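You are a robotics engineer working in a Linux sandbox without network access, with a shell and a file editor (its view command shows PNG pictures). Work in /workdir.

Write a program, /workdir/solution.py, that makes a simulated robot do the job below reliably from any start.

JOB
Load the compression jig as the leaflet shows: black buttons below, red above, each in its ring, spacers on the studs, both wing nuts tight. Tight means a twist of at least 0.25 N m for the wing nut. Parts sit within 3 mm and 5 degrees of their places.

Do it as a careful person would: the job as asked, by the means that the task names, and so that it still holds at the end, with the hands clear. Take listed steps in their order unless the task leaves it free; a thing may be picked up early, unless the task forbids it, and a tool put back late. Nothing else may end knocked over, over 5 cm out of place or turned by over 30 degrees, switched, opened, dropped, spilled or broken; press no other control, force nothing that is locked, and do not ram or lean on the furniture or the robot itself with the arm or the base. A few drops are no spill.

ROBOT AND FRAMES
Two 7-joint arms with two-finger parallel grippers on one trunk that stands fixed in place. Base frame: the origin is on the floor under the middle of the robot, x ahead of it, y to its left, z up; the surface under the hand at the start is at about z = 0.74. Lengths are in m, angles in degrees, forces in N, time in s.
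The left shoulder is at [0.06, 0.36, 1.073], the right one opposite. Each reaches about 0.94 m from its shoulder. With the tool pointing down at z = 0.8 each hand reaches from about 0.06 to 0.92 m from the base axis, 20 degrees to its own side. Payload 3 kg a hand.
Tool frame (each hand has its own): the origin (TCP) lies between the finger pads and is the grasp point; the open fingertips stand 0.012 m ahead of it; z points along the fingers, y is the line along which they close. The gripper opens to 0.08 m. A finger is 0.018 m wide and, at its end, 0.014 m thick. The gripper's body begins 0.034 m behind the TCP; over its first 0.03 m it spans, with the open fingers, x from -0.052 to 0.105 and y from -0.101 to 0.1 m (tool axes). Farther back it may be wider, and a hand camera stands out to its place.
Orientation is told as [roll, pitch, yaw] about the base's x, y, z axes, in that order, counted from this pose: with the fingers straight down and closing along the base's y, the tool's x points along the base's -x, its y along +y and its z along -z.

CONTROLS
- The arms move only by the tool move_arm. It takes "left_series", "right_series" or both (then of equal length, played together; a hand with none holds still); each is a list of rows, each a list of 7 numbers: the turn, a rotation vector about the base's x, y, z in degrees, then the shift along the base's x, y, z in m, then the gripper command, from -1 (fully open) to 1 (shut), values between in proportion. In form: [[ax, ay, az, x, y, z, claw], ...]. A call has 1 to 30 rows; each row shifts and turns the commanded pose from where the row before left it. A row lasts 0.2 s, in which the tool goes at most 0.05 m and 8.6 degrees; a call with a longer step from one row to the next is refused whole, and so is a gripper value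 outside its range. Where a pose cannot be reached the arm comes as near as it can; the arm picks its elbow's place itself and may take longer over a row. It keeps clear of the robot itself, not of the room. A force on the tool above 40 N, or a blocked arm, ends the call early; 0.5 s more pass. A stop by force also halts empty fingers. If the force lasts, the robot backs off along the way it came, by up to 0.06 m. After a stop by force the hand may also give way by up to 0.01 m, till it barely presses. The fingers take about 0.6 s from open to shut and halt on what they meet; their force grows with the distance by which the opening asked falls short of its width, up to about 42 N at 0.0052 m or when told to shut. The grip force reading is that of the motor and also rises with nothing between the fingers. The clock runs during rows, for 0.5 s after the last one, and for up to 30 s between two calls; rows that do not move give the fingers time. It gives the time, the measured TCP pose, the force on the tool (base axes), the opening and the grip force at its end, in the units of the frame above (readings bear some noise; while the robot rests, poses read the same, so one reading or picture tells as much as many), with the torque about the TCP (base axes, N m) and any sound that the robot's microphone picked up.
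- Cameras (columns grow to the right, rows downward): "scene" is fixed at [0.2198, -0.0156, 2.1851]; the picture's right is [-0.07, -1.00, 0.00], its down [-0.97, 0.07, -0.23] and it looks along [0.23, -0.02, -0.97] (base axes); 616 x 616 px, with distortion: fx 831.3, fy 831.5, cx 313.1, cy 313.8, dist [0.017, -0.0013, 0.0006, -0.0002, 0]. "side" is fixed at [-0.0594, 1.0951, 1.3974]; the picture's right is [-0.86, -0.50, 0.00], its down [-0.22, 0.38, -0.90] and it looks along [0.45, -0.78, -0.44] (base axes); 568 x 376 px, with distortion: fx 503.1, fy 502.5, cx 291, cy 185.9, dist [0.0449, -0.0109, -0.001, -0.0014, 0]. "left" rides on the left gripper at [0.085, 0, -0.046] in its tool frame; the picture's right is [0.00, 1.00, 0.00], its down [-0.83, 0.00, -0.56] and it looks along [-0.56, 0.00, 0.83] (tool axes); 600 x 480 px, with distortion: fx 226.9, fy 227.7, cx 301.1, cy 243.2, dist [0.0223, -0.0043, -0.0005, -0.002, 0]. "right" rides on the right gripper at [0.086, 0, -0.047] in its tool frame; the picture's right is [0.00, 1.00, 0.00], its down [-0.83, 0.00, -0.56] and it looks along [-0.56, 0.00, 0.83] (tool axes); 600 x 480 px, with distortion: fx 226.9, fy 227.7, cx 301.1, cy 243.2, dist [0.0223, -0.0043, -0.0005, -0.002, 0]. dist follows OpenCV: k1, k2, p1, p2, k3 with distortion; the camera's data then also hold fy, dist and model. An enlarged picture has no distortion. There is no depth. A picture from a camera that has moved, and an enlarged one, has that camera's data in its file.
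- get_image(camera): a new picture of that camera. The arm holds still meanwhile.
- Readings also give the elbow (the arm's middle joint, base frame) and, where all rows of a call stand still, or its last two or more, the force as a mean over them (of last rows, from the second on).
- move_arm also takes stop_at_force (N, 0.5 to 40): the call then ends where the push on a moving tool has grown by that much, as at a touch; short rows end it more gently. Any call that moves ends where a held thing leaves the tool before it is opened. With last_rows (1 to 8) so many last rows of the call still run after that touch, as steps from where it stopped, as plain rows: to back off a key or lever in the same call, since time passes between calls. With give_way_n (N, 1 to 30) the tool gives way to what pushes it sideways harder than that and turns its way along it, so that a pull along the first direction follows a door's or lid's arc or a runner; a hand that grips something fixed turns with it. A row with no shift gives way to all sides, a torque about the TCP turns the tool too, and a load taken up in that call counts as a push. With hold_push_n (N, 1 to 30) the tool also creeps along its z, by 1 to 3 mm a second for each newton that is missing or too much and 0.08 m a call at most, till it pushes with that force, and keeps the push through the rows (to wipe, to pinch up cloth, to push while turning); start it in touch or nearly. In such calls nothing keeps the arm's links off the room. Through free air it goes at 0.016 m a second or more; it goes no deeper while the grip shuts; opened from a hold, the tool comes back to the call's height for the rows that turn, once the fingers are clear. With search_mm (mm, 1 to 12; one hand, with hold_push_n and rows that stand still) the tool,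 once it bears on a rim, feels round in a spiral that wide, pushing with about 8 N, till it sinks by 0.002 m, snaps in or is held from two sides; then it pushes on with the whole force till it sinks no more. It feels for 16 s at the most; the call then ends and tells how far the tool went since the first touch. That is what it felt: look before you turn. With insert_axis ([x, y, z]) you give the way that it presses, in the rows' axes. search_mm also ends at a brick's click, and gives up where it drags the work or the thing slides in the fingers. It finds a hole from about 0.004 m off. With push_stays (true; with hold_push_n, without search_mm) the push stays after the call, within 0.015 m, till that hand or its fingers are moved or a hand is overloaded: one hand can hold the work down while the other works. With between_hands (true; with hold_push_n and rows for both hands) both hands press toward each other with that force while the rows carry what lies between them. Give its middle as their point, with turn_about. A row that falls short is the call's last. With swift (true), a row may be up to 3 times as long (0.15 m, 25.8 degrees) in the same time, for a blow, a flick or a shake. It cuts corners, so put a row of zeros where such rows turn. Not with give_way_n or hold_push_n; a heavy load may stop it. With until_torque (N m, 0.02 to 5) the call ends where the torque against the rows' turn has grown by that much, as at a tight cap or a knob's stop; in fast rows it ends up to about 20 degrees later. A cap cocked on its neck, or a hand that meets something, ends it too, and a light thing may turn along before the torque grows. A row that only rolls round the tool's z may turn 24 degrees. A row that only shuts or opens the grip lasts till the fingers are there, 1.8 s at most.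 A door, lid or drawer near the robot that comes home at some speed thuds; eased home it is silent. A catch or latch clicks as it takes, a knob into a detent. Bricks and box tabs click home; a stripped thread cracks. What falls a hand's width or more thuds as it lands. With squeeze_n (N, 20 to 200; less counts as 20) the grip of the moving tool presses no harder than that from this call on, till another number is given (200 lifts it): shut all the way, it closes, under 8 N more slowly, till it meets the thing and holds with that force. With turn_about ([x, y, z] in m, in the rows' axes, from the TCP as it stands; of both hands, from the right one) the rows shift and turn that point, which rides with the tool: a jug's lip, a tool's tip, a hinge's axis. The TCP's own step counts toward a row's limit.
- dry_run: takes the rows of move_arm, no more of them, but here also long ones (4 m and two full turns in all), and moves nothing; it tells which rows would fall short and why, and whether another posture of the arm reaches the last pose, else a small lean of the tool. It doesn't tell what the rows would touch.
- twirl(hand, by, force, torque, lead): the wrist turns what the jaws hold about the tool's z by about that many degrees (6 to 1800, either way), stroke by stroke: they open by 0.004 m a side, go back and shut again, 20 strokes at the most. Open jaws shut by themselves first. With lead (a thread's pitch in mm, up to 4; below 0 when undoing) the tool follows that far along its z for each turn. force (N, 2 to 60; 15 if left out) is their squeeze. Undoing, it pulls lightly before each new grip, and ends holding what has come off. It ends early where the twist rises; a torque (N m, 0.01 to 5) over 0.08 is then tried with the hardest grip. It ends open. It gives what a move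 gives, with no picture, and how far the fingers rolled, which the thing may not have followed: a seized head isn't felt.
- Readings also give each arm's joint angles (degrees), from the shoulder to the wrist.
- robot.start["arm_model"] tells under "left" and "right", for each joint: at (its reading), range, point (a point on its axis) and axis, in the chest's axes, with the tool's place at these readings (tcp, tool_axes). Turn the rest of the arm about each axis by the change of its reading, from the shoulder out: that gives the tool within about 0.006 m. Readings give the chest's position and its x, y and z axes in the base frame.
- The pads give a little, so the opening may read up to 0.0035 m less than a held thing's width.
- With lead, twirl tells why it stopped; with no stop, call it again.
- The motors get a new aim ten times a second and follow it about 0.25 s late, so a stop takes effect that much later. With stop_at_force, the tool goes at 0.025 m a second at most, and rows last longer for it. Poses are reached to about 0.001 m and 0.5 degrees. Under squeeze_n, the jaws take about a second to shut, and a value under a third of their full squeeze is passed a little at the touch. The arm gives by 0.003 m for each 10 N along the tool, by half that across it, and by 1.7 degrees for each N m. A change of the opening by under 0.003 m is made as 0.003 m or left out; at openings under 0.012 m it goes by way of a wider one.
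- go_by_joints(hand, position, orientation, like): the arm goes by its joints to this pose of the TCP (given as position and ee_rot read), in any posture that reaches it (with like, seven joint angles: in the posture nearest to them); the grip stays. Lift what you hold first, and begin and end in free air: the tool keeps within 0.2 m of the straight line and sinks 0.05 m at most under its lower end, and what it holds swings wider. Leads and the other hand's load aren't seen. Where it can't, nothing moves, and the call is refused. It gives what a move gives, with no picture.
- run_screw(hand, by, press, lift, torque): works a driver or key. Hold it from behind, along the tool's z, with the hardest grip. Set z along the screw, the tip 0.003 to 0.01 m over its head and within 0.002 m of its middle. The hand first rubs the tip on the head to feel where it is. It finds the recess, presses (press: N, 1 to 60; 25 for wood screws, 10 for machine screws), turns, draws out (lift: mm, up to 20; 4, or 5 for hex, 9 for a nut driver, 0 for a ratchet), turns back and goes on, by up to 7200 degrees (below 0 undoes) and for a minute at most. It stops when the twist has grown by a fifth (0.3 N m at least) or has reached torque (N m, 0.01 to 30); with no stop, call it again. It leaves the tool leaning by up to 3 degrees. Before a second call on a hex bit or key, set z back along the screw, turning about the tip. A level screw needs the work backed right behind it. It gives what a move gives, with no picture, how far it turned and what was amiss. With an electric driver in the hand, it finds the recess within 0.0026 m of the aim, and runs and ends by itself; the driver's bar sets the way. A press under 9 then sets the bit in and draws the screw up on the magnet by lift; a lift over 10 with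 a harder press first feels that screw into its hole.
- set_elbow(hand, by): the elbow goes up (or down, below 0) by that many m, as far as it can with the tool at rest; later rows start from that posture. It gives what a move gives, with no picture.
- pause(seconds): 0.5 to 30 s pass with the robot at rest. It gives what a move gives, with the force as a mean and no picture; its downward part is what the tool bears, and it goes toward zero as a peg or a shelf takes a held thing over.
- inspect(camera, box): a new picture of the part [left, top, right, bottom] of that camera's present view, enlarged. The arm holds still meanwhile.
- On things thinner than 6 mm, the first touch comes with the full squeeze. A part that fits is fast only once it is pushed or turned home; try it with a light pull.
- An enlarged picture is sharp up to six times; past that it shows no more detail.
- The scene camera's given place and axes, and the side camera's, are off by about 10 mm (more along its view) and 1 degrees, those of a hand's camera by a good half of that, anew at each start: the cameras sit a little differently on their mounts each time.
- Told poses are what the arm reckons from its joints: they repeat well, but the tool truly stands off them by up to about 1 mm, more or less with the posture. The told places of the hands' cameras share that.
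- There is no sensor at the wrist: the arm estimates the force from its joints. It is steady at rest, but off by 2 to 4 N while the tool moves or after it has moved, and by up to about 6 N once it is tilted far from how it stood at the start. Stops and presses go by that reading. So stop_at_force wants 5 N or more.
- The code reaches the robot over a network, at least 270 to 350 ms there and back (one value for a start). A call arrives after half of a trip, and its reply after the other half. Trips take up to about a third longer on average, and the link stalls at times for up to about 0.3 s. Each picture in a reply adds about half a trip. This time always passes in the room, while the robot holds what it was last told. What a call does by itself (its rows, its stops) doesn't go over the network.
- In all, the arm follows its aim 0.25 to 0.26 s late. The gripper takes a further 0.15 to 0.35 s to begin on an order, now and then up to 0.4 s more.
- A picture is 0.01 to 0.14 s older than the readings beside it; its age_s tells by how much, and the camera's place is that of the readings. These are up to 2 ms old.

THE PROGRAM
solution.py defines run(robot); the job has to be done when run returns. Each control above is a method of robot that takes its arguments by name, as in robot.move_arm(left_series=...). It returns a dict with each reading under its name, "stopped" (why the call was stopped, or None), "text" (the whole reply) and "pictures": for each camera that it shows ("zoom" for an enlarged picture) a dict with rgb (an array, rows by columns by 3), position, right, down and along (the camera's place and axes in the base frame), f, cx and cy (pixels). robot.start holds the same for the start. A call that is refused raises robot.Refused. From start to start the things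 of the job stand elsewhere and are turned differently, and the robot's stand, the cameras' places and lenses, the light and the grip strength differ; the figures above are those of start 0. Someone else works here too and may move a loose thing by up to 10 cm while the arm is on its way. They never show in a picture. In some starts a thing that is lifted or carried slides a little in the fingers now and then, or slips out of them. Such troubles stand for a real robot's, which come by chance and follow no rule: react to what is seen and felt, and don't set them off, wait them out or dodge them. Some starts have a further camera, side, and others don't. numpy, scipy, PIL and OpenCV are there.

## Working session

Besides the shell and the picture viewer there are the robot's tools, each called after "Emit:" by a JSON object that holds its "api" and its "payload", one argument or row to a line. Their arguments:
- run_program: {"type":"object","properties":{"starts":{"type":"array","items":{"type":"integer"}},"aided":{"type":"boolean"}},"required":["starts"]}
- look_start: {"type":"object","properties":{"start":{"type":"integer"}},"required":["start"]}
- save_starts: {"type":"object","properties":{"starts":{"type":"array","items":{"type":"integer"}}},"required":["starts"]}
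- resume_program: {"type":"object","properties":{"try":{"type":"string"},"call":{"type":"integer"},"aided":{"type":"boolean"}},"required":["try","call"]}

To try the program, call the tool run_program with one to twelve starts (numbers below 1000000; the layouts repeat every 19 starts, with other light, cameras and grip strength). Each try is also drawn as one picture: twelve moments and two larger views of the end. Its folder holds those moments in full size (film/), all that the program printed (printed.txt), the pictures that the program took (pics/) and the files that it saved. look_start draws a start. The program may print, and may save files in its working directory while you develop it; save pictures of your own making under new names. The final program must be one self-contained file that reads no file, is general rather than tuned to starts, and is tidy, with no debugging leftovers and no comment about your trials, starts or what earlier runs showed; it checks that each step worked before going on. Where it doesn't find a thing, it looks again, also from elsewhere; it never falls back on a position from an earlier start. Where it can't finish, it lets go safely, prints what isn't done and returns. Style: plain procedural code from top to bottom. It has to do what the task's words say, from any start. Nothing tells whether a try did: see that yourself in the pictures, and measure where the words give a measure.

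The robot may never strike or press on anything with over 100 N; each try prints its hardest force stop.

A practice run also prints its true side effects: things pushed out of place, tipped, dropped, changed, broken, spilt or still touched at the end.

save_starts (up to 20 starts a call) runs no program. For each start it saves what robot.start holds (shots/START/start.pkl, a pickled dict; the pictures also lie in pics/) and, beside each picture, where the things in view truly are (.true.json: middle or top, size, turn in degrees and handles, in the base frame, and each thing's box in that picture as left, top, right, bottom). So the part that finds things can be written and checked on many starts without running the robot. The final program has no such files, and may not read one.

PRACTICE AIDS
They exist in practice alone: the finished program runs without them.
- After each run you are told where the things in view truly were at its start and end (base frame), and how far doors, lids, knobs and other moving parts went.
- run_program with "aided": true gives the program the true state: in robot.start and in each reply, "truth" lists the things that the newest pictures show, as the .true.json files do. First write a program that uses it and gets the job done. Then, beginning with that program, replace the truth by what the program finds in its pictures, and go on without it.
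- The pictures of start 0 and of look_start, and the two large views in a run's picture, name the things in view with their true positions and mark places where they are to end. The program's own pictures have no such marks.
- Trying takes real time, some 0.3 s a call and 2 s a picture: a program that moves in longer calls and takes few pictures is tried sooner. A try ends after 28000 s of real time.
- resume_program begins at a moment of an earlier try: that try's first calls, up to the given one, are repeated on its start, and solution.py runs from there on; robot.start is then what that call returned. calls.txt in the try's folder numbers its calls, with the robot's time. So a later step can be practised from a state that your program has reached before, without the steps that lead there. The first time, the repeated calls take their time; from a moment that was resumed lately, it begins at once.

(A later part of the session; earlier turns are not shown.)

```bash
cd /workdir; cat src/c_shapes* src/d_fit*
```

```text
# ---------------------------------------------------------------- shapes
# A shape has edges (rows of point, direction and a flag for painted lines), rods (upright
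# cylinders, whose outline depends on the viewpoint), solids (convex sets of planes) and a skin
# of points. A pose is the middle of a thing's underside and the matrix of its axes.

def straight(a, b, spacing=0.003):
    count = int(np.linalg.norm(b - a) / spacing) + 1
    points = a + np.outer((np.arange(count) + 0.5) / count, b - a)
    return np.c_[points, np.tile((b - a) / np.linalg.norm(b - a), (count, 1)), np.zeros(count)]


def circle(x, z, radius, painted=False):
    angle = np.linspace(0, 2 * np.pi, 6 + int(radius / 0.0004), endpoint=False)
    cos, sin, one = np.cos(angle), np.sin(angle), np.ones(len(angle))
    return np.c_[x + radius * cos, radius * sin, z * one, -sin, cos, 0 * one, painted * one]


def marks(*edges):
    return SimpleNamespace(edges=list(edges), rods=[], solids=[], skin=[])


def convex(points):
    return np.unique(ConvexHull(points).equations.round(7), axis=0)


def cylinder(x, radius, low, high, bevel=0.0002):
    rims = [circle(x, z, radius - 0.0001) for z in (low + bevel, high - bevel)]
    skin = [circle(x, z, radius)[::2] for z in np.linspace(low, high, 2 + int((high - low) / 0.008))]
    solid = convex(np.vstack([rim[::2, :3] for rim in rims]))
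    return SimpleNamespace(edges=rims, rods=[(x, radius, low + bevel, high - bevel)], solids=[solid], skin=skin)


def prism(near, far):
    near, far = np.array(near), np.array(far)
    edges = [straight(a, b) for a, b in [*zip(near, np.roll(near, 1, 0)), *zip(far, np.roll(far, 1, 0)), *zip(near, far)]]
    return SimpleNamespace(edges=edges, rods=[], solids=[convex(np.vstack([near, far]))], skin=edges)


def slab(length, width, low, high, bevel):
    corners = ((1, 1), (1, -1), (-1, -1), (-1, 1))
    block = prism([(x * length / 2, y * width / 2, low) for x, y in corners],
                  [(x * (length / 2 - bevel), y * (width / 2 - bevel), high) for x, y in corners])
    block.skin = block.skin + [straight(np.array([-length / 2, y, high]), np.array([length / 2, y, high]), 0.008)
                               for y in np.arange(0.006 - width / 2, width / 2, 0.012)]
    return block


def joined(*pieces):
    return SimpleNamespace(edges=np.vstack([e for p in pieces for e in p.edges]), rods=[r for p in pieces for r in p.rods],
                           solids=[c for p in pieces for c in p.solids], skin=np.vstack([k for p in pieces for k in p.skin])[:, :3])


def rings(z):
    return marks(*[circle(x, z, RING_RADIUS, painted=True) for x in RINGS])


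def wing(side):
    corners = ((0.008, 0.0016), (0.015, 0.0041), (0.0209, 0.014), (0.0197, 0.021), (0.0121, 0.021), (0.0074, 0.011))
    return prism(*[[(side * x, y, z) for x, z in corners] for y in (-0.0018, 0.0018)])


STUDS = (-0.0665, 0.0665)
RINGS = (0.0, -0.035, 0.035)
RING_RADIUS, BASE_TOP, STUD_TOP, REST_TOP = 0.01582, 0.018, 0.073, 0.014
HEIGHT = {"spacer": 0.0094, "black": 0.0125, "red": 0.0125, "middle": 0.008, "top": 0.008, "nut": 0.021}
WIDTH = {"spacer": 0.022, "black": 0.029, "red": 0.029, "middle": 0.048, "top": 0.048, "nut": 0.018}
PLATES, BUTTONS = ("middle", "top"), ("black", "red")
PLATE = [slab(0.166, 0.048, 0, 0.008, 0.0004), marks(*[circle(x, 0.008, 0.0048) for x in STUDS])]
SHAPES = {
    "jig": joined(slab(0.1796, 0.0696, 0.002, BASE_TOP, 0.0005), rings(BASE_TOP),
                  *[cylinder(x, 0.0039, BASE_TOP, 0.071) for x in STUDS], marks(*[circle(x, STUD_TOP, 0.003) for x in STUDS])),
    "spacer": joined(cylinder(0, 0.011, 0, 0.0094), marks(circle(0, 0.0094, 0.005), circle(0, 0, 0.005))),
    "black": joined(cylinder(0, 0.0145, 0, 0.0125, 0.001)),
    "red": joined(cylinder(0, 0.0145, 0, 0.0125, 0.001)),
    "middle": joined(*PLATE, rings(0.008)),
    "top": joined(*PLATE),
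    "nut": joined(cylinder(0, 0.009, 0, 0.011, 0.0003), wing(1), wing(-1), marks(circle(0, 0.011, 0.0042), circle(0, 0, 0.0042))),
}


def upright(x, y, z, yaw=0.0):
    return np.array([x, y, z]), turn([0, 0, yaw])


def spot(pose, local):
    return pose[0] + np.asarray(local) @ pose[1].T


def chained(outer, inner):
    return spot(outer, inner[0]), outer[1] @ inner[1]


def inverse(pose):
    return -pose[0] @ pose[1], pose[1].T


def nudged(pose, change):
    """The pose shifted and turned along its own axes."""
    return spot(pose, change[:3]), pose[1] @ turn(change[3:])


def lean(pose):
    return np.degrees(np.arccos(np.clip(pose[1][2, 2], -1, 1)))


def placed_solids(solids, pose):
    return [np.c_[c[:, :3] @ pose[1].T, c[:, 3] - c[:, :3] @ pose[1].T @ pose[0]] for c in solids]


def placed_shape(shape, pose):
    """A shape as a piece of a larger one; its rods are left out."""
    edges = np.c_[spot(pose, shape.edges[:, :3]), shape.edges[:, 3:6] @ pose[1].T, shape.edges[:, 6]]
    return SimpleNamespace(edges=[edges], rods=[], solids=placed_solids(shape.solids, pose), skin=[spot(pose, shape.skin)])


def hand_boxes(opening):
    """The palm, camera, wrist and fingers as boxes (lowest and highest corner) in the tool's frame."""
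    half = opening / 2
    boxes = [((-0.021, -0.102, -0.065), (0.021, 0.102, -0.034)), ((-0.032, -0.102, -0.105), (0.032, 0.102, -0.055)),
             ((-0.053, -0.04, -0.1), (-0.02, 0.04, -0.044)), ((0.02, -0.014, -0.1), (0.108, 0.014, -0.0485)),
             ((-0.055, -0.055, -0.25), (0.055, 0.055, -0.1))]
    for reach, thick, low, high in ((0.009, 0.014, -0.007, 0.012), (0.011, 0.027, -0.034, -0.007)):
        boxes += [((-reach, half, low), (reach, half + thick, high)), ((-reach, -half - thick, low), (reach, -half, high))]
    return np.array(boxes)


def box_solid(low, high):
    return np.c_[np.vstack([np.eye(3), -np.eye(3)]), np.r_[-high, low]]


def unhidden(points, eye, solids):
    """Which points have a free line of sight to the eye."""
    free = np.ones(len(points), bool)
    for planes in solids:
        outside = points @ planes[:, :3].T + planes[:, 3] + 0.0003
        rate = (eye - points) @ planes[:, :3].T + 1e-12
        crossing = -outside / rate
        enter = np.where(rate < 0, crossing, 0).max(1, initial=0)
        leave = np.where(rate > 0, crossing, 1).min(1, initial=1)
        free &= enter >= leave
    return free


# ---------------------------------------------------------------- pictures and edge fitting

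def told_camera(picture):
    left, _, right = np.linalg.svd(np.array([picture["right"], picture["down"], picture["along"]]).T)
    return np.array(picture["position"]), left @ right


def as_view(s, hand, picture):
    """A picture with its corrected camera, its shade of white and the hand's own parts that block it.
    Contrast is reckoned against no less than its dimmest level, so that the grain in dark places makes no edges."""
    rgb, told = picture["rgb"].astype(np.float32), told_camera(picture)
    tool = chained(told, inverse(s.told_mount[hand]))
    screens = [box_solid(low - 0.001, high + 0.001) for low, high in hand_boxes(s.now[hand + "_width"])[[0, 5, 6, 7, 8]]]
    some = rgb[::4, ::4].reshape(-1, 3)
    grain = np.median(np.sqrt((cv2.Sobel(cv2.GaussianBlur(rgb, (0, 0), 1.0), cv2.CV_32F, 1, 0, scale=1 / 8) ** 2).mean(2)))
    return SimpleNamespace(
        hand=hand, rgb=rgb, told=told, camera=nudged(told, s.mount_error[hand]), screens=placed_solids(screens, tool),
        focal=np.array([picture["f"], picture.get("fy", picture["f"])]), centre=np.array([picture["cx"], picture["cy"]]),
        dist=picture.get("dist", np.zeros(5)), white=np.median(some[some.min(1) >= np.percentile(some.min(1), 65)], axis=0),
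        dimmest=float(300 * grain), strength=None)


def snap(s, hand, points=None, margin=0.015, finest=0.00028):
    """A new view from a hand's camera; enlarged to the given points, if there are any, but no pixel under finest."""
    if points is None:
        return as_view(s, hand, order(s, "get_image", camera=hand)["pictures"][hand])
    camera = nudged(chained(tool_pose(s.stance[hand]), s.told_mount[hand]), s.mount_error[hand])
    lens = s.lens[hand]
    frame, pixels = np.array(lens.rgb.shape[1::-1]), project(lens, points, camera)
    size = np.linalg.norm(points.mean(0) - camera[0]) / lens.focal[0]
    low, high = np.clip(pixels.min(0) - margin / size, 0, frame), np.clip(pixels.max(0) + margin / size, 0, frame)
    extent = frame * np.clip(((high - low) / frame).max(), min(finest / size, 0.9), 1)
    corner = np.clip((low + high - extent) / 2, 0, frame - extent)
    box = [int(value) for value in np.r_[corner, corner + extent]]
    return as_view(s, hand, order(s, "inspect", camera=hand, box=box)["pictures"]["zoom"])


def project(view, points, camera=None):
    """The pixels of points; those far out of the field of view get pixels outside the picture."""
    eye, axes = camera or view.camera
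    local = (points - eye) @ axes
    depth = np.maximum(local[..., 2], 1e-4)
    x, y = np.clip(local[..., 0] / depth, -1.7, 1.7), np.clip(local[..., 1] / depth, -1.7, 1.7)
    k1, k2, p1, p2 = view.dist[:4]
    r2 = x * x + y * y
    gain = 1 + k1 * r2 + k2 * r2 * r2 + 2 * p1 * y + 2 * p2 * x
    return np.stack([x * gain + p2 * r2, y * gain + p1 * r2], -1) * view.focal + view.centre


def in_picture(view, pixels, border=4):
    return ((pixels > border) & (pixels < np.array(view.rgb.shape[1::-1]) - 1 - border)).all(-1)


def sample(image, pixels):
    pixels = pixels.astype(np.float32)
    return cv2.remap(image, pixels[..., 0], pixels[..., 1], cv2.INTER_LINEAR, borderMode=cv2.BORDER_REPLICATE)


def seen_edges(view, shape, pose, screens):
    """The edge points of a thing that show in the view: in its own frame, with their normals in the picture."""
    edges = [shape.edges]
    eye = (view.camera[0] - pose[0]) @ pose[1]
    for x, radius, low, high in shape.rods:
        away = np.hypot(eye[0] - x, eye[1])
        for side in (-1, 1) if away > radius else ():
            angle = np.arctan2(eye[1], eye[0] - x) + side * np.arccos(radius / away)
            foot = np.array([x + radius * np.cos(angle), radius * np.sin(angle), low])
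            edges.append(straight(foot, foot + UP * (high - low), 0.002))
    edges = np.vstack(edges)
    edges = edges[unhidden(edges[:, :3], eye, shape.solids)]
    points = spot(pose, edges[:, :3])
    pixels = project(view, points)
    along = project(view, spot(pose, edges[:, :3] + 1e-4 * edges[:, 3:6])) - pixels
    normals = along[:, ::-1] * [1, -1] / (np.linalg.norm(along, axis=1, keepdims=True) + 1e-12)
    keep = in_picture(view, pixels) & unhidden(points, view.camera[0], view.screens + screens)
    return edges[keep, :3], normals[keep], edges[keep, 6] > 0


def edge_strength(view):
    """Maps from 0 to 1 for eight directions of steps in colour, then for eight of dark lines."""
    if view.strength is None:
        smooth = cv2.GaussianBlur(view.rgb, (0, 0), 1.0)
        grey = smooth.mean(2)
        level = np.maximum(cv2.GaussianBlur(grey, (0, 0), 3) + 20, view.dimmest)
        gx, gy = (cv2.Sobel(smooth, cv2.CV_32F, *d, scale=1 / 8) for d in ((1, 0), (0, 1)))
        xx, xy, yy = (gx * gx).mean(2), (gx * gy).mean(2), (gy * gy).mean(2)
        hxx, hxy, hyy = (cv2.Sobel(grey, cv2.CV_32F, *d, scale=1 / 4) for d in ((2, 0), (1, 1), (0, 2)))
        steps, lines = [], []
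        for angle in np.arange(8) * np.pi / 8:
            cc, cs, ss = (np.float32(v) for v in (np.cos(angle) ** 2, np.sin(2 * angle), np.sin(angle) ** 2))
            across = np.maximum(cc * xx + cs * xy + ss * yy, 0)
            steps.append(np.sqrt(across) - np.sqrt(np.maximum(xx + yy - across, 0)))
            across = cc * hxx + cs * hxy + ss * hyy
            lines.append(2 * (across - np.abs(hxx + hyy - across)))
        contrast = np.maximum(np.array(steps + lines), 0) / level
        view.strength = contrast ** 2 / (contrast ** 2 + 0.02 ** 2)
    return view.strength


def pixel_size(view, point):
    return max((point - view.camera[0]) @ view.camera[1][:, 2], 0.03) / view.focal[0]


def rough_fits(views, shape, poses, screens, span, step):
    """Tries each pose at level shifts of up to span; gives the shifted poses, best first."""
    ticks = np.arange(-round(span / step), round(span / step) + 1) * step
    shifts = np.array(list(product(ticks, ticks, [0.0])))
    scores = np.zeros((len(poses), len(shifts)))
    for view in views:
        size = 2 * int(0.4 * step / pixel_size(view, poses[0][0]) + 0.5) + 1
        maps = np.array([cv2.blur(cv2.dilate(m, np.ones((size, size))), (3, 3)) for m in edge_strength(view)])
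        for score, pose in zip(scores, poses):
            points, normals, painted = seen_edges(view, shape, pose, screens)
            layer = np.round(np.arctan2(normals[:, 1], normals[:, 0]) * 8 / np.pi).astype(int) % 8 + 8 * painted
            pixels = project(view, spot(pose, points) + shifts[:, None])
            u, v = np.clip(np.round(pixels).astype(int), 0, np.array(maps.shape[:0:-1]) - 1).transpose(2, 0, 1)
            score += (maps[layer, v, u] * in_picture(view, pixels)).sum(1) / (len(points) + 10)
    return [(poses[k][0] + shifts[scores[k].argmax()], poses[k][1]) for k in np.argsort(-scores.max(1))]


def nearest_edges(view, pixels, normals, painted, reach, line_width):
    """For each pixel the offset along its normal to the best edge within reach, and that edge's contrast."""
    gap = int(np.clip(round(2 * line_width), 3, 10))
    ticks = np.arange(-2 * reach - gap, 2 * reach + gap + 1) / 2
    middle = pixels[:, None] + ticks[None, :, None] * normals[:, None]
    along = normals[:, None, ::-1] * [1, -1]
    profile = sum(sample(view.rgb, middle + k * along) for k in (-1.5, 0, 1.5)) / 3
    profile = np.stack([cv2.GaussianBlur(np.ascontiguousarray(profile[..., c]), (7, 1), 1.3) for c in range(3)], -1)
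    grey = profile.mean(2)
    step = np.sqrt(((np.roll(profile, -1, 1) - np.roll(profile, 1, 1)) ** 2).mean(2))
    line = (np.roll(grey, gap, 1) + np.roll(grey, -gap, 1)) / 2 - grey
    contrast = np.where(painted[:, None], line / 2, step)[:, gap:-gap] / np.maximum(grey.mean(1, keepdims=True) + 20, view.dimmest)
    ticks = ticks[gap:-gap]
    crests = (contrast[:, 1:-1] >= contrast[:, :-2]) & (contrast[:, 1:-1] > contrast[:, 2:])
    merit = crests * np.minimum(contrast[:, 1:-1], 0.04 + contrast[:, 1:-1] / 4) * np.exp(-(ticks[1:-1] / reach) ** 2)
    best, rows = merit.argmax(1) + 1, np.arange(len(pixels))
    before, top, after = (contrast[rows, best + k] for k in (-1, 0, 1))
    offset = ticks[best] + np.clip(0.25 * (before - after) / np.minimum(before - 2 * top + after, -1e-9), -0.25, 0.25)
    return offset, top * (merit.max(1) > 0)


def edge_misses(view, shape, pose, screens, reach):
    """For a thing's seen edge points: their place, normal, pixel, offset to the picture's edge and trust in it."""
    points, normals, painted = seen_edges(view, shape, pose, screens)
    pixels = project(view, spot(pose, points))
    if not len(points):
        return points, normals, painted, pixels, np.zeros(0), np.zeros(0)
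    offset, contrast = nearest_edges(view, pixels, normals, painted, reach, 0.0012 / pixel_size(view, pose[0]))
    return points, normals, painted, pixels, offset, np.clip(contrast / 0.012 - 0.5, 0, 1)


def fine_fit(views, shape, start, screens, slack):
    """Moves a pose onto the pictures' edges; slack is how far it may be off along and about its own axes.
    Gives the pose and the share of the shape's edges that the pictures confirm."""
    change, slack = np.zeros(6), np.asarray(slack)
    for reach in (6, 4, 3, 2, 2):
        pose, columns = nudged(start, change), []
        for view in views:
            points, normals, painted, pixels, offset, trust = edge_misses(view, shape, pose, screens, reach)
            slopes = [((project(view, spot(nudged(start, change + d), points)) - pixels) * normals).sum(1) * 1e3
                      for d in np.diag(slack * 1e-3)]
            scale = np.full(len(points), max(0.6, 0.00025 / pixel_size(view, pose[0])))
            columns.append(np.array([painted, offset, trust, scale, *slopes]))
        painted, offset, trust, scale, *slopes = np.hstack(columns)
        slopes, move_by = np.array(slopes).T, np.zeros(6)
        for spread in (reach / 2, reach / 3, 0, 0):
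            weight = trust * (1 + 2 * painted) / (1 + ((offset - slopes @ move_by) / np.maximum(spread, scale)) ** 2)
            weighted = slopes.T * weight / (4 * scale) ** 2
            move_by = np.linalg.solve(weighted @ slopes + np.eye(6), weighted @ offset - change / slack)
        change += move_by * slack
    agreed = trust * (np.abs(offset - slopes @ move_by) < 1.7 * scale)
    return nudged(start, change), agreed.sum() / (len(agreed) + 5)


def fit(views, shape, poses, screens, slack, span=0.006, step=0.0015):
    """The best fit near any of the poses, and how well it is confirmed."""
    starts = rough_fits(views, shape, poses, screens, span, step)[:3]
    return max((fine_fit(views, shape, start, screens, slack) for start in starts), key=lambda found: found[1])
```

```bash
cd /workdir; cat src/e_find* src/f_look*
```

```text
# ---------------------------------------------------------------- colours and maps of the bench

CELL = 0.002
GRID = np.dstack(np.meshgrid(np.arange(0.14, 1.16, CELL), np.arange(-0.72, 0.72, CELL), indexing="ij"))


def ramp(value, zero, one):
    return np.clip((value - zero) / (one - zero), 0, 1)


def tints(colours):
    """How much colours, given as shares of white, look like a red button, the top plate, a spacer or none of them."""
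    red, green, blue = np.moveaxis(np.log(colours + 0.04), -1, 0)
    shares = {"red": ramp(red - green, 0.4, 0.7), "top": ramp(blue - red, 0.35, 0.6)}
    shares["spacer"] = ramp(green - blue, 0.2, 0.5) * (1 - shares["red"])
    return shares, 1 - np.max(list(shares.values()), axis=0)


def colour_agrees(view, kind, pose, screens):
    skin = SHAPES[kind].skin
    points = spot(pose, skin.mean(0) + 0.75 * (skin - skin.mean(0)))
    pixels = project(view, points)
    pixels = pixels[in_picture(view, pixels) & unhidden(points, view.camera[0], view.screens + screens)]
    if len(pixels) < 5:
        return False
    colour = np.median(sample(view.rgb, pixels[None])[0], axis=0) / view.white
    shares, plain = tints(colour)
    return shares.get(kind, plain) > 0.4 and (kind != "black" or colour.mean() < 0.55)


def disc(radius):
    count = round(radius / CELL)
    return (np.hypot(*np.mgrid[-count:count + 1, -count:count + 1]) <= count + 0.3).astype(np.uint8)


def averaged(image, kernel):
    return cv2.filter2D(image.astype(np.float32), -1, kernel / kernel.sum())


def cell(place):
    return tuple(np.clip(np.round((place[:2] - GRID[0, 0]) / CELL).astype(int), 0, np.array(GRID.shape[:2]) - 1))


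def flattened(view, z):
    """The view as a map of the level z: its colours as shares of white, and which cells it shows."""
    points = np.dstack([GRID, np.full(GRID.shape[:2], z)])
    pixels, coarse = project(view, points), points[::3, ::3]
    free = unhidden(coarse.reshape(-1, 3), view.camera[0], view.screens).reshape(coarse.shape[:2])
    free = cv2.resize(cv2.erode(free.astype(np.uint8), np.ones((7, 7))), GRID.shape[1::-1])
    blur = 0.3 * CELL * view.focal[0] / (view.camera[0][2] - z)
    return sample(cv2.GaussianBlur(view.rgb, (0, 0), blur), pixels) / view.white, in_picture(view, pixels) & (free > 0)


def likeness(view, z):
    """Maps of how much each cell looks like each sort of thing, and the weight of the view at each cell."""
    colours, shown = flattened(view, z)
    grey = colours.mean(2)
    around = cv2.morphologyEx(cv2.blur(np.where(shown, grey, 0), (3, 3)), cv2.MORPH_CLOSE, np.ones((31, 31)))
    maps, plain = tints(colours)
    maps["black"] = plain * ramp(grey / np.clip(around, 0.7, 1.3), 0.5, 0.35)
    maps["nut"] = (plain - maps["black"]) * ramp(grey / np.maximum(around, 0.6), 0.92, 0.75)
    maps["bench"] = plain - maps["black"] - maps["nut"]
    eye = view.camera[0]
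    slant = np.linalg.norm(GRID - eye[:2], axis=2) / (eye[2] - z)
    return maps, shown / (1 + slant ** 2) ** 3


def merged_maps(views, z):
    """The views' likeness maps as a weighted mean, and which cells any of them shows."""
    each = [likeness(view, z) for view in views]
    total = sum(weight for _, weight in each)
    return {key: sum(maps[key] * weight for maps, weight in each) / (total + 1e-9) for key in each[0][0]}, total > 0


def bench_top(maps):
    """The largest stretch of bare bench, with the things on it."""
    bare = cv2.morphologyEx((maps["bench"] > 0.6).astype(np.uint8), cv2.MORPH_OPEN, disc(0.01))
    outlines, _ = cv2.findContours(bare, cv2.RETR_EXTERNAL, cv2.CHAIN_APPROX_SIMPLE)
    return cv2.drawContours(np.zeros_like(bare), [max(outlines, key=cv2.contourArea)], 0, 1, -1) > 0


def depth_inside(region):
    return cv2.distanceTransform(region.astype(np.uint8), cv2.DIST_L2, 5) * CELL


def clutter_points(maps, shown, top, parts):
    """Points on the plates' rest and on what stands at the back, where the leaflet leans away from the robot.
    What lies close to the given points of parts is left out."""
    border = (np.cumsum(top, axis=0) > 20) & ~top & shown & (depth_inside(~top) < 0.012)
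    feet, blue = (places[cKDTree(parts[:, :2]).query(places)[0] > 0.014]
                  for places in (GRID[::4, ::4][border[::4, ::4]], GRID[::3, ::3][(top & (maps["top"] > 0.6))[::3, ::3]]))
    layers = [(feet + [0.6 * z, 0], z) for z in np.arange(0.005, 0.2, 0.015)] + [(blue, 0.005)]
    return np.vstack([np.c_[places, np.full(len(places), BENCH + z)] for places, z in layers])


def peaks(score, least, spacing):
    """The places and scores of a map's peaks, highest first."""
    score, found = score.astype(np.float32), []
    while score.max() > least:
        row, column = np.unravel_index(score.argmax(), score.shape)
        found.append((GRID[row, column], float(score[row, column])))
        cv2.circle(score, (int(column), int(row)), round(spacing / CELL), 0, -1)
    return found


def blob_scores(maps, kind):
    """How much each cell looks like the middle of a small part."""
    radius = 0.012 if kind == "nut" else WIDTH[kind] / 2 - 0.002
    surround = disc(0.032) - np.pad(disc(0.022), 5)
    return averaged(maps[kind], disc(radius)) - averaged(maps[kind], surround) - 0.4 * averaged(1 - maps["bench"], surround)


def ring_rows(view, height=0.02):
    """Where a view shows three rings in a row: place, yaw and score, best first."""
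    colours, shown = flattened(view, BENCH + height)
    grey = colours.mean(2)
    lines = ramp(cv2.morphologyEx(grey, cv2.MORPH_BLACKHAT, np.ones((5, 5))) / (grey + 0.1), 0, 0.12) * shown
    radius = np.hypot(*np.mgrid[-10:11, -10:11]) * CELL
    ring = averaged(lines, np.exp(-((radius - RING_RADIUS) / 0.0015) ** 2)) - averaged(lines, disc(0.011))
    yaws = np.arange(0, 180, 3)
    rows = np.array([np.min([np.roll(ring, np.round(towards(yaw)[:2] * x / CELL).astype(int), (0, 1)) for x in RINGS], axis=0)
                     for yaw in yaws])
    return [(place, yaws[rows[(slice(None), *cell(place))].argmax()], score) for place, score in peaks(rows.max(0), 0.3, 0.06)]


def blue_bars(maps, width):
    """Where the maps show something blue of about a plate's length and at least of some width: place and yaw."""
    blue = cv2.morphologyEx((maps["top"] > 0.5).astype(np.uint8), cv2.MORPH_CLOSE, disc(0.006))
    outlines, _ = cv2.findContours(cv2.morphologyEx(blue, cv2.MORPH_OPEN, disc(width / 2)), cv2.RETR_EXTERNAL, cv2.CHAIN_APPROX_NONE)
    found = []
    for outline in outlines:
        (x, y), sides, angle = cv2.minAreaRect(GRID[outline[:, 0, 1], outline[:, 0, 0]].astype(np.float32))
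        if 0.12 < max(sides) < 0.21 and min(sides) < 0.085:
            found.append((np.array([x, y]), angle + 90 * (sides[1] > sides[0])))
    return found


# ---------------------------------------------------------------- finding things

LEVEL = [0.005, 0.005, 0.0002, 0.1, 0.1, 4]
FREE = [0.005, 0.005, 0.005, 8, 8, 8]
SURE = 0.55


def stacked(s):
    """The jig and the parts on it, as kinds and poses."""
    return [("jig", s.jig)] + [(seat.kind, chained(s.jig, seat.filled)) for seat in s.seats if seat.filled]


def stack_shape(s):
    """The jig with the parts on it, as one shape. The nuts, which turn, are not part of it."""
    parts = [placed_shape(SHAPES[seat.kind], seat.filled) for seat in s.seats if seat.filled and seat.kind != "nut"]
    stack = joined(placed_shape(SHAPES["jig"], upright(0, 0, 0)), *parts)
    stack.rods = SHAPES["jig"].rods
    return stack


def solids_of(things):
    return [solid for kind, pose in things for solid in placed_solids(SHAPES[kind].solids, pose)]


def skins_of(things):
    return np.vstack([spot(pose, SHAPES[kind].skin) for kind, pose in things])


def loose_part(kind, pose):
    return SimpleNamespace(kind=kind, pose=pose, tries=0, misses=0)


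def others(s, thing=None):
    return stacked(s) + [(other.kind, other.pose) for other in s.loose if other is not thing]


def covers(kind, pose, place, margin):
    """Whether a thing's outline, widened by the margin, takes in a place."""
    local = (np.r_[place[:2], pose[0][2]] - pose[0]) @ pose[1]
    return bool((np.abs(local[:2]) < np.abs(SHAPES[kind].skin[:, :2]).max(0) + margin).all())


def middle_of(thing):
    return spot(thing.pose, SHAPES[thing.kind].skin.mean(0))


def lies_on_jig(s, thing):
    return any(covers("jig", s.jig, point, -0.002) for point in spot(thing.pose, SHAPES[thing.kind].skin[::5]))


def turned_about(pose, angles):
    return [(pose[0], turn([0, 0, angle]) @ pose[1]) for angle in angles]


def views_of_bench(s, shift):
    views = []
    for hand in HANDS:
        make_way(s, hand)
        for x, y in ((0.47, 0.26), (0.68, 0.34), (0.66, 0.06)):
            travel(s, hand, within_reach(s, hand, [x + shift[0], (y + shift[1]) * SIDE[hand], 1.08, 0, 14, 0]))
            views.append(snap(s, hand))
    return views


def ringed_things(views):
    """The best sightings of the empty jig and of the middle plate."""
    best = {}
    for view in views:
        for place, yaw, score in ring_rows(view)[:3]:
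            fits = {kind: fit([view], SHAPES[kind], [upright(*place, BENCH + z, yaw) for z in levels], [], FREE, 0.012, 0.003)
                    for kind, levels in (("jig", [0]), ("middle", [0, REST_TOP]))}
            kind = max(fits, key=lambda name: fits[name][1])
            if fits[kind][1] + score > best.get(kind, (None, 0.75))[1]:
                best[kind] = upright(*place, BENCH + REST_TOP * (kind == "middle"), yaw), fits[kind][1] + score
    return {kind: pose for kind, (pose, _) in best.items()}


def calibrate(s, hand, kind, pose):
    """Finds how the camera sits on the hand from four views of a row of rings; tells whether they agreed."""
    make_way(s, hand)
    sideways, looks = towards(heading(pose[0] - s.shoulder[hand]) + 90), []
    for swing, offset in ((-120, 0.03), (-40, -0.03), (40, 0.03), (120, -0.03)):
        place = np.r_[pose[0][:2], BENCH + 0.135] + offset * sideways
        travel(s, hand, within_reach(s, hand, np.r_[place, 0, 0, easy_yaw(s, hand, place) + swing]))
        view = snap(s, hand, spot(pose, SHAPES[kind].skin), 0.03)
        guesses = [nudged(pose, [0, 0, z, 0, 0, yaw]) for z in (0, -0.01, 0.01) for yaw in (0, -4, 4)]
        seen, quality = fit([view], SHAPES[kind], guesses, [], [0.01, 0.01, 0.01, 2, 2, 3], 0.032, 0.002)
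        points, normals, painted, pixels, miss, trust = edge_misses(view, SHAPES[kind], seen, [], 2)
        if quality < 0.4 or trust[painted].sum() < 60:
            return False
        looks.append((view, points[painted], normals[painted], (pixels + normals * miss[:, None])[painted], trust[painted]))
    slack = np.r_[[0.006] * 3, [0.6] * 3, 0.03, 0.03, 0.0001, 0.001, 0.001, 5, ([0.0003] * 3 + [0.1] * 3) * len(looks)]

    def misses(scaled):
        mount, target, *wobbles = (scaled * slack).reshape(-1, 6)
        offsets = [scaled]
        for (view, points, normals, pixels, trust), wobble in zip(looks, wobbles):
            expected = project(view, spot(nudged(pose, target), points), nudged(nudged(view.told, mount), wobble))
            offsets.append(2 * ((expected - pixels) * normals).sum(1) * trust)
        return np.concatenate(offsets)

    solved = least_squares(misses, np.zeros(len(slack)), loss="soft_l1")
    if np.abs(solved.x[12:]).max() > 3 or solved.fun.std() > 0.7:
        return False
    s.mount_error[hand] = solved.x[:6] * slack[:6]
    return True


def get_bearings(s):
    """Finds the jig, calibrates both hands' cameras and lists the parts."""
    waiting = list(HANDS[::-1])
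    for shift in s.rng.uniform(-0.05, 0.05, (4, 2)) * np.arange(4).clip(0, 1)[:, None]:
        views = views_of_bench(s, shift)
        ringed = ringed_things(views)
        if "jig" not in ringed:
            continue
        s.jig = ringed["jig"]
        for hand in list(waiting):
            kind = min(ringed, key=lambda name: abs(apart(ringed[name][0], s.shoulder[hand]) - 0.55) + 0.05 * (name != "jig"))
            if calibrate(s, hand, kind, ringed[kind]):
                waiting.remove(hand)
        if not waiting:
            for view in views:
                view.camera = nudged(view.told, s.mount_error[view.hand])
            return take_stock(s, views)
    raise RuntimeError("the jig was not found, or the cameras could not be calibrated on it")


def place_jig(s, views, span=0.006, held=()):
    """Fits the jig near where it last was; tells whether it is there. Its load helps where the view is hidden or far."""
    wide = span > 0.03
    guesses = turned_about(s.jig, range(-45, 46, 5) if wide else (0, -3, 3))
    shape, screens = (stack_shape(s), held) if held or span > 0.02 else (SHAPES["jig"], stacked(s)[1:])
    pose, quality = fit(views, shape, guesses, solids_of(screens), LEVEL, span, 0.004 if wide else 0.0015 + span / 20)
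    if quality < 0.4:
        return False
    s.jig = upright(*pose[0][:2], BENCH, heading(pose[1][:, 0]))
    return True


def nearest_views(views, place):
    """The two views that show a place best."""
    showing = [view for view in views if in_picture(view, project(view, place), 40)
               and unhidden(place[None], view.camera[0], view.screens)[0]]
    return sorted(showing or views, key=lambda view: apart(view.camera[0], place))[:2]


def strays(s, views, kind):
    """Sightings of a small part on the jig, away from the filled seats of its kind. A nut shows only on the top plate."""
    local, found = (GRID - s.jig[0][:2]) @ s.jig[1][:2, :2], []
    decks = [BASE_TOP] + [seat.place[2] + HEIGHT[seat.kind] for seat in s.seats if seat.filled and seat.kind in PLATES]
    for z in decks[2:] if kind == "nut" else {decks[0], decks[-1]}:
        maps, _ = merged_maps(views, BENCH + z + 0.007)
        free = (np.abs(local) < ([0.08, 0.021] if kind == "nut" else [0.1, 0.045])).all(2)
        for seat in s.seats:
            if seat.filled and seat.kind == kind:
                free &= np.linalg.norm(local - seat.place[:2], axis=2) > WIDTH[kind] / 2 + (0.015 if kind == "nut" else 0.005)
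        share = averaged(free * (1 - maps["top"] if kind == "nut" else maps[kind]), disc(WIDTH[kind] / 2 - 0.001))
        found += [(upright(*place, BENCH + z), score) for place, score in peaks(share, 0.45, WIDTH[kind])]
    return found


def plate_sightings(s, views, maps, kind):
    """Poses where the views may show a plate. One that was dropped may lean or lie higher, also on the jig."""
    guesses = blue_bars(maps, 0.036) if kind == "top" else [row[:2] for view in views for row in ring_rows(view)[:2]]
    heights, rolls, slack = [REST_TOP, 0], [0], LEVEL
    if kind in s.dropped:
        heights, rolls, slack = heights + [0.03, 0.045, 0.06, STUD_TOP], (0, 25, -25, 50, -50), FREE
        near = nearest_views(views, s.jig[0])
        guesses.append((s.jig[0][:2], heading(s.jig[1][:, 0])))
        for z in (0.02, 0.045, 0.07):
            if kind == "top":
                guesses += blue_bars(merged_maps(near, BENCH + z)[0], 0.02)
            else:
                guesses += [row[:2] for view in near for row in ring_rows(view, z)[:2]]
    found = []
    for place, yaw in guesses:
        near = nearest_views(views, np.r_[place, BENCH])
        poses = [nudged(upright(*place, BENCH + z, yaw), [0, 0, 0, roll, 0, 0]) for z in heights for roll in rolls]
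        pose, quality = fit(near, SHAPES[kind], poses, [], slack, 0.018, 0.003)
        if colour_agrees(near[0], kind, pose, []):
            found.append((pose, quality))
    return found


def sightings(s, views, maps, kind):
    """Poses where the views may show a loose part of a kind, with their scores."""
    if kind in PLATES:
        found, blocking = plate_sightings(s, views, maps, kind), [("jig", s.jig)] * (kind not in s.dropped)
    else:
        found = [(upright(*place, BENCH), score) for place, score in peaks(blob_scores(maps, kind), 0.25, WIDTH[kind] * 0.9)]
        blocking = [other for other in others(s) if other[0] == "jig" or kind == "nut"]
    found = [(pose, score) for pose, score in found if min(apart(pose[0], s.shoulder[hand]) for hand in HANDS) < 0.9
             and not any(covers(*other, pose[0], 0.012 if kind == "nut" else 0.003) for other in blocking)]
    if kind in s.dropped and kind not in PLATES:
        found += strays(s, nearest_views(views, s.jig[0]), kind)
    return found


def take_stock(s, views):
    """Lists the loose parts, the clutter and the bare places that the views show."""
    if not place_jig(s, nearest_views(views, s.jig[0]), 0.024):
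        place_jig(s, nearest_views(views, s.jig[0]), 0.12)
    maps, shown = merged_maps(views, BENCH + 0.008)
    top = bench_top(maps)
    s.inland, s.bare, beyond = depth_inside(top), depth_inside(top & (maps["bench"] > 0.6)), depth_inside(~top)
    s.loose = []
    for kind in (*PLATES, *BUTTONS, "spacer", "nut"):
        wanted = sum(seat.kind == kind and not seat.filled for seat in s.seats)
        found = sightings(s, views, maps, kind) if wanted else []
        doubt = [np.interp(beyond[cell(pose[0])], (0, 0.002, 0.012, 0.035), (0, 0.1, 0.1, 0.4))
                 + 0.3 * sum(k == kind and apart(p, pose[0]) < 0.012 for k, p in s.blanks) for pose, _ in found]
        for rank in np.argsort([less - score for less, (_, score) in zip(doubt, found)]):
            pose, score = found[rank]
            listed = any(other.kind == kind and covers(kind, other.pose, pose[0], 0.012 if kind == "nut" else 0.003) for other in s.loose)
            if wanted and score - doubt[rank] > 0.15 and not listed:
                s.loose.append(loose_part(kind, pose))
                wanted -= 1
    s.clutter = clutter_points(maps, shown, top, skins_of(others(s)))


def survey(s):
    take_stock(s, views_of_bench(s, s.rng.uniform(-0.04, 0.04, 2)))


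def lookout(s, hand, place, yaw, z=TRAVEL_Z):
    """A stance from which the camera sees a place; beyond reach, one that faces it."""
    stance = np.r_[place[:2], z, 0, 0, yaw]
    if spare_reach(s, hand, stance) < -0.03:
        stance[5] = heading(place - s.shoulder[hand]) + wrap(yaw - heading(place - s.shoulder[hand])) / 3
    stance = within_reach(s, hand, stance)
    stance[5] = easy_yaw(s, hand, stance) + np.clip(wrist_turn(s, hand, stance), -138, 138)
    return stance


def resting_poses(kind, place, yaw, levels):
    """The ways a part may lie at a place, on any of the levels."""
    if kind in PLATES:
        turns = [turn([0, 0, yaw + a]) @ turn([0, t, 0]) @ turn([r, 0, 0])
                 for a, t, r in product((0, -6, 6), (0, 10, -10, 20, -20), (0, 15, -15, 30, -30, 48, -48, 65, -65))]
    elif kind == "nut":
        turns = [turn([0, 0, a]) @ turn([r, 0, 0]) @ turn([0, 0, twist])
                 for r, twist in ((0, 0), (180, 0), (122, 0), (90, 20), (90, -20), (45, 0)) for a in range(0, 360 if r % 180 else 180, 15)]
    else:
        turns = [np.eye(3)] + [turn([0, 0, a]) @ turn([r, 0, 0]) for r in (30, 60, 90) for a in range(0, 360 if r < 90 else 180, 30)]
    skin = SHAPES[kind].skin
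    return [(np.r_[place[:2] - (axes @ skin.mean(0))[:2], z - (skin @ axes[2]).min()], axes) for axes in turns for z in levels]


def stands_clear(kind, pose, solids):
    """Whether a part with this pose would be outside the bench and the solids."""
    skin = spot(pose, SHAPES[kind].skin)
    depth = np.max([BENCH - skin[:, 2]] + [-(skin @ planes[:, :3].T + planes[:, 3]).max(1) for planes in solids], axis=0)
    return (depth > 0.0025).mean() < 0.04


def examine(s, hand, thing):
    """Fits a part's pose from where the hand is and, unless it plainly stands upright, from a second side too."""
    kind, place = thing.kind, middle_of(thing)
    screens = solids_of([other for other in others(s, thing) if apart(other[1][0], place) < 0.15])
    views = [snap(s, hand, spot(thing.pose, SHAPES[kind].skin), 0.03)]
    if lean(thing.pose) < 3:
        angles = range(0, 180, 12) if kind == "nut" else (0, -4, 4) if kind in PLATES else [0]
        level = upright(*thing.pose[0], heading(thing.pose[1][:, 0]))
        pose, quality = fit(views, SHAPES[kind], turned_about(level, angles), screens, LEVEL, 0.015)
        if quality > 0.65 and colour_agrees(views[0], kind, pose, screens):
            thing.pose = pose
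            return True
    here = s.stance[hand]
    travel(s, hand, lookout(s, hand, place, here[5] - 100 * np.sign(wrist_turn(s, hand, here))))
    views.append(snap(s, hand, spot(thing.pose, SHAPES[kind].skin), 0.03))
    near = skins_of(others(s, thing))
    near = near[np.hypot(*(near - place)[:, :2].T) < (0.1 if kind in PLATES else 0.035)]
    levels = np.arange(BENCH, min(near[:, 2].max(initial=BENCH + REST_TOP), BENCH + STUD_TOP) + 0.004, 0.007)
    guesses = resting_poses(kind, place, heading(thing.pose[1][:, 0]), levels)
    rough = rough_fits(views, SHAPES[kind], guesses, screens, 0.02, 0.004 if kind in PLATES else 0.002)
    rough = sorted(rough[:60], key=lambda pose: not stands_clear(kind, pose, screens))[:4]
    changes = list(product([0], [0], (0, -0.003, 0.003), (0, -7, 7), (0, -4, 4), (0, -3, 3)))
    pose, quality = fit(views, SHAPES[kind], [nudged(pose, change) for pose in rough for change in changes], screens, FREE, 0.004, 0.001)
    if quality < 0.6 or not stands_clear(kind, pose, screens) or not any(colour_agrees(view, kind, pose, screens) for view in views):
        return False
    thing.pose = pose
    return True


def check_stack(s):
    """Looks at the jig from above; a part of the open level that is not in its place counts as loose again."""
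    hand = s.hand
    for swings in ([0], [50, -50], [50, -50]):
        make_way(s, hand)
        across, views = heading(s.jig[1][:, 1]), []
        yaw = min((across, across + 180), key=lambda angle: abs(wrap(angle - easy_yaw(s, hand, s.jig[0]))))
        for swing in swings:
            travel(s, hand, lookout(s, hand, s.jig[0], yaw + swing, TRAVEL_Z + 0.025))
            views.append(snap(s, hand, spot(s.jig, SHAPES["jig"].skin)))
        if place_jig(s, views):
            misses = [seat for seat in open_level(s) if not check_seat(s, views, seat)]
            if not misses or len(views) > 1:
                for seat in misses:
                    s.loose.insert(0, loose_part(seat.kind, chained(s.jig, seat.filled)))
                    s.dropped.add(seat.kind)
                    seat.filled = None
                s.checked = True
                return
        elif len(views) > 1:
            survey(s)
    raise RuntimeError("the jig is not seen any more")


def open_level(s):
    """The filled seats that no plate covers."""
    filled = [seat for seat in s.seats if seat.filled]
    floor = max([seat.place[2] for seat in filled if seat.kind in PLATES], default=0)
    return [seat for seat in filled if seat.place[2] >= floor and seat.kind != "nut"]


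def check_seat(s, views, seat):
    """Measures where a placed part sits and tells whether that is close enough. Its height shows only in two views."""
    rest = [(other.kind, chained(s.jig, other.filled)) for other in s.seats if other.filled and other is not seat]
    screens = solids_of([("jig", s.jig)] + rest)
    rises, slack = ([0], [0.003, 0.003, 0.0003, 0.3, 0.3, 2]) if len(views) == 1 else ((0, 0.003, 0.006), [0.003, 0.003, 0.002, 2, 2, 2])
    pose, quality = fit(views, SHAPES[seat.kind], [chained(s.jig, upright(*(seat.place + rise * UP))) for rise in rises], screens, slack)
    if quality < SURE + 0.1 * (len(views) == 1) or not colour_agrees(views[0], seat.kind, pose, screens):
        return False
    seat.filled = chained(inverse(s.jig), pose)
    return sits_well(seat, seat.filled)


def sits_well(seat, pose):
    """Whether a part with this pose on the jig is in its place. A nut may still stand high, and cannot be this near a stud unless it is on it."""
    off, limit = pose[0] - seat.place, 0.0016 if seat.kind in BUTTONS else 0.009 if seat.kind == "nut" else 0.0025
    askew = seat.kind in PLATES and max(abs(wrap(heading(pose[1][:, 0]), 180)), lean(pose)) > 2
    return np.hypot(*off[:2]) < limit and abs(off[2]) < (0.012 if seat.kind == "nut" else 0.0018) and lean(pose) < 5 and not askew
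```

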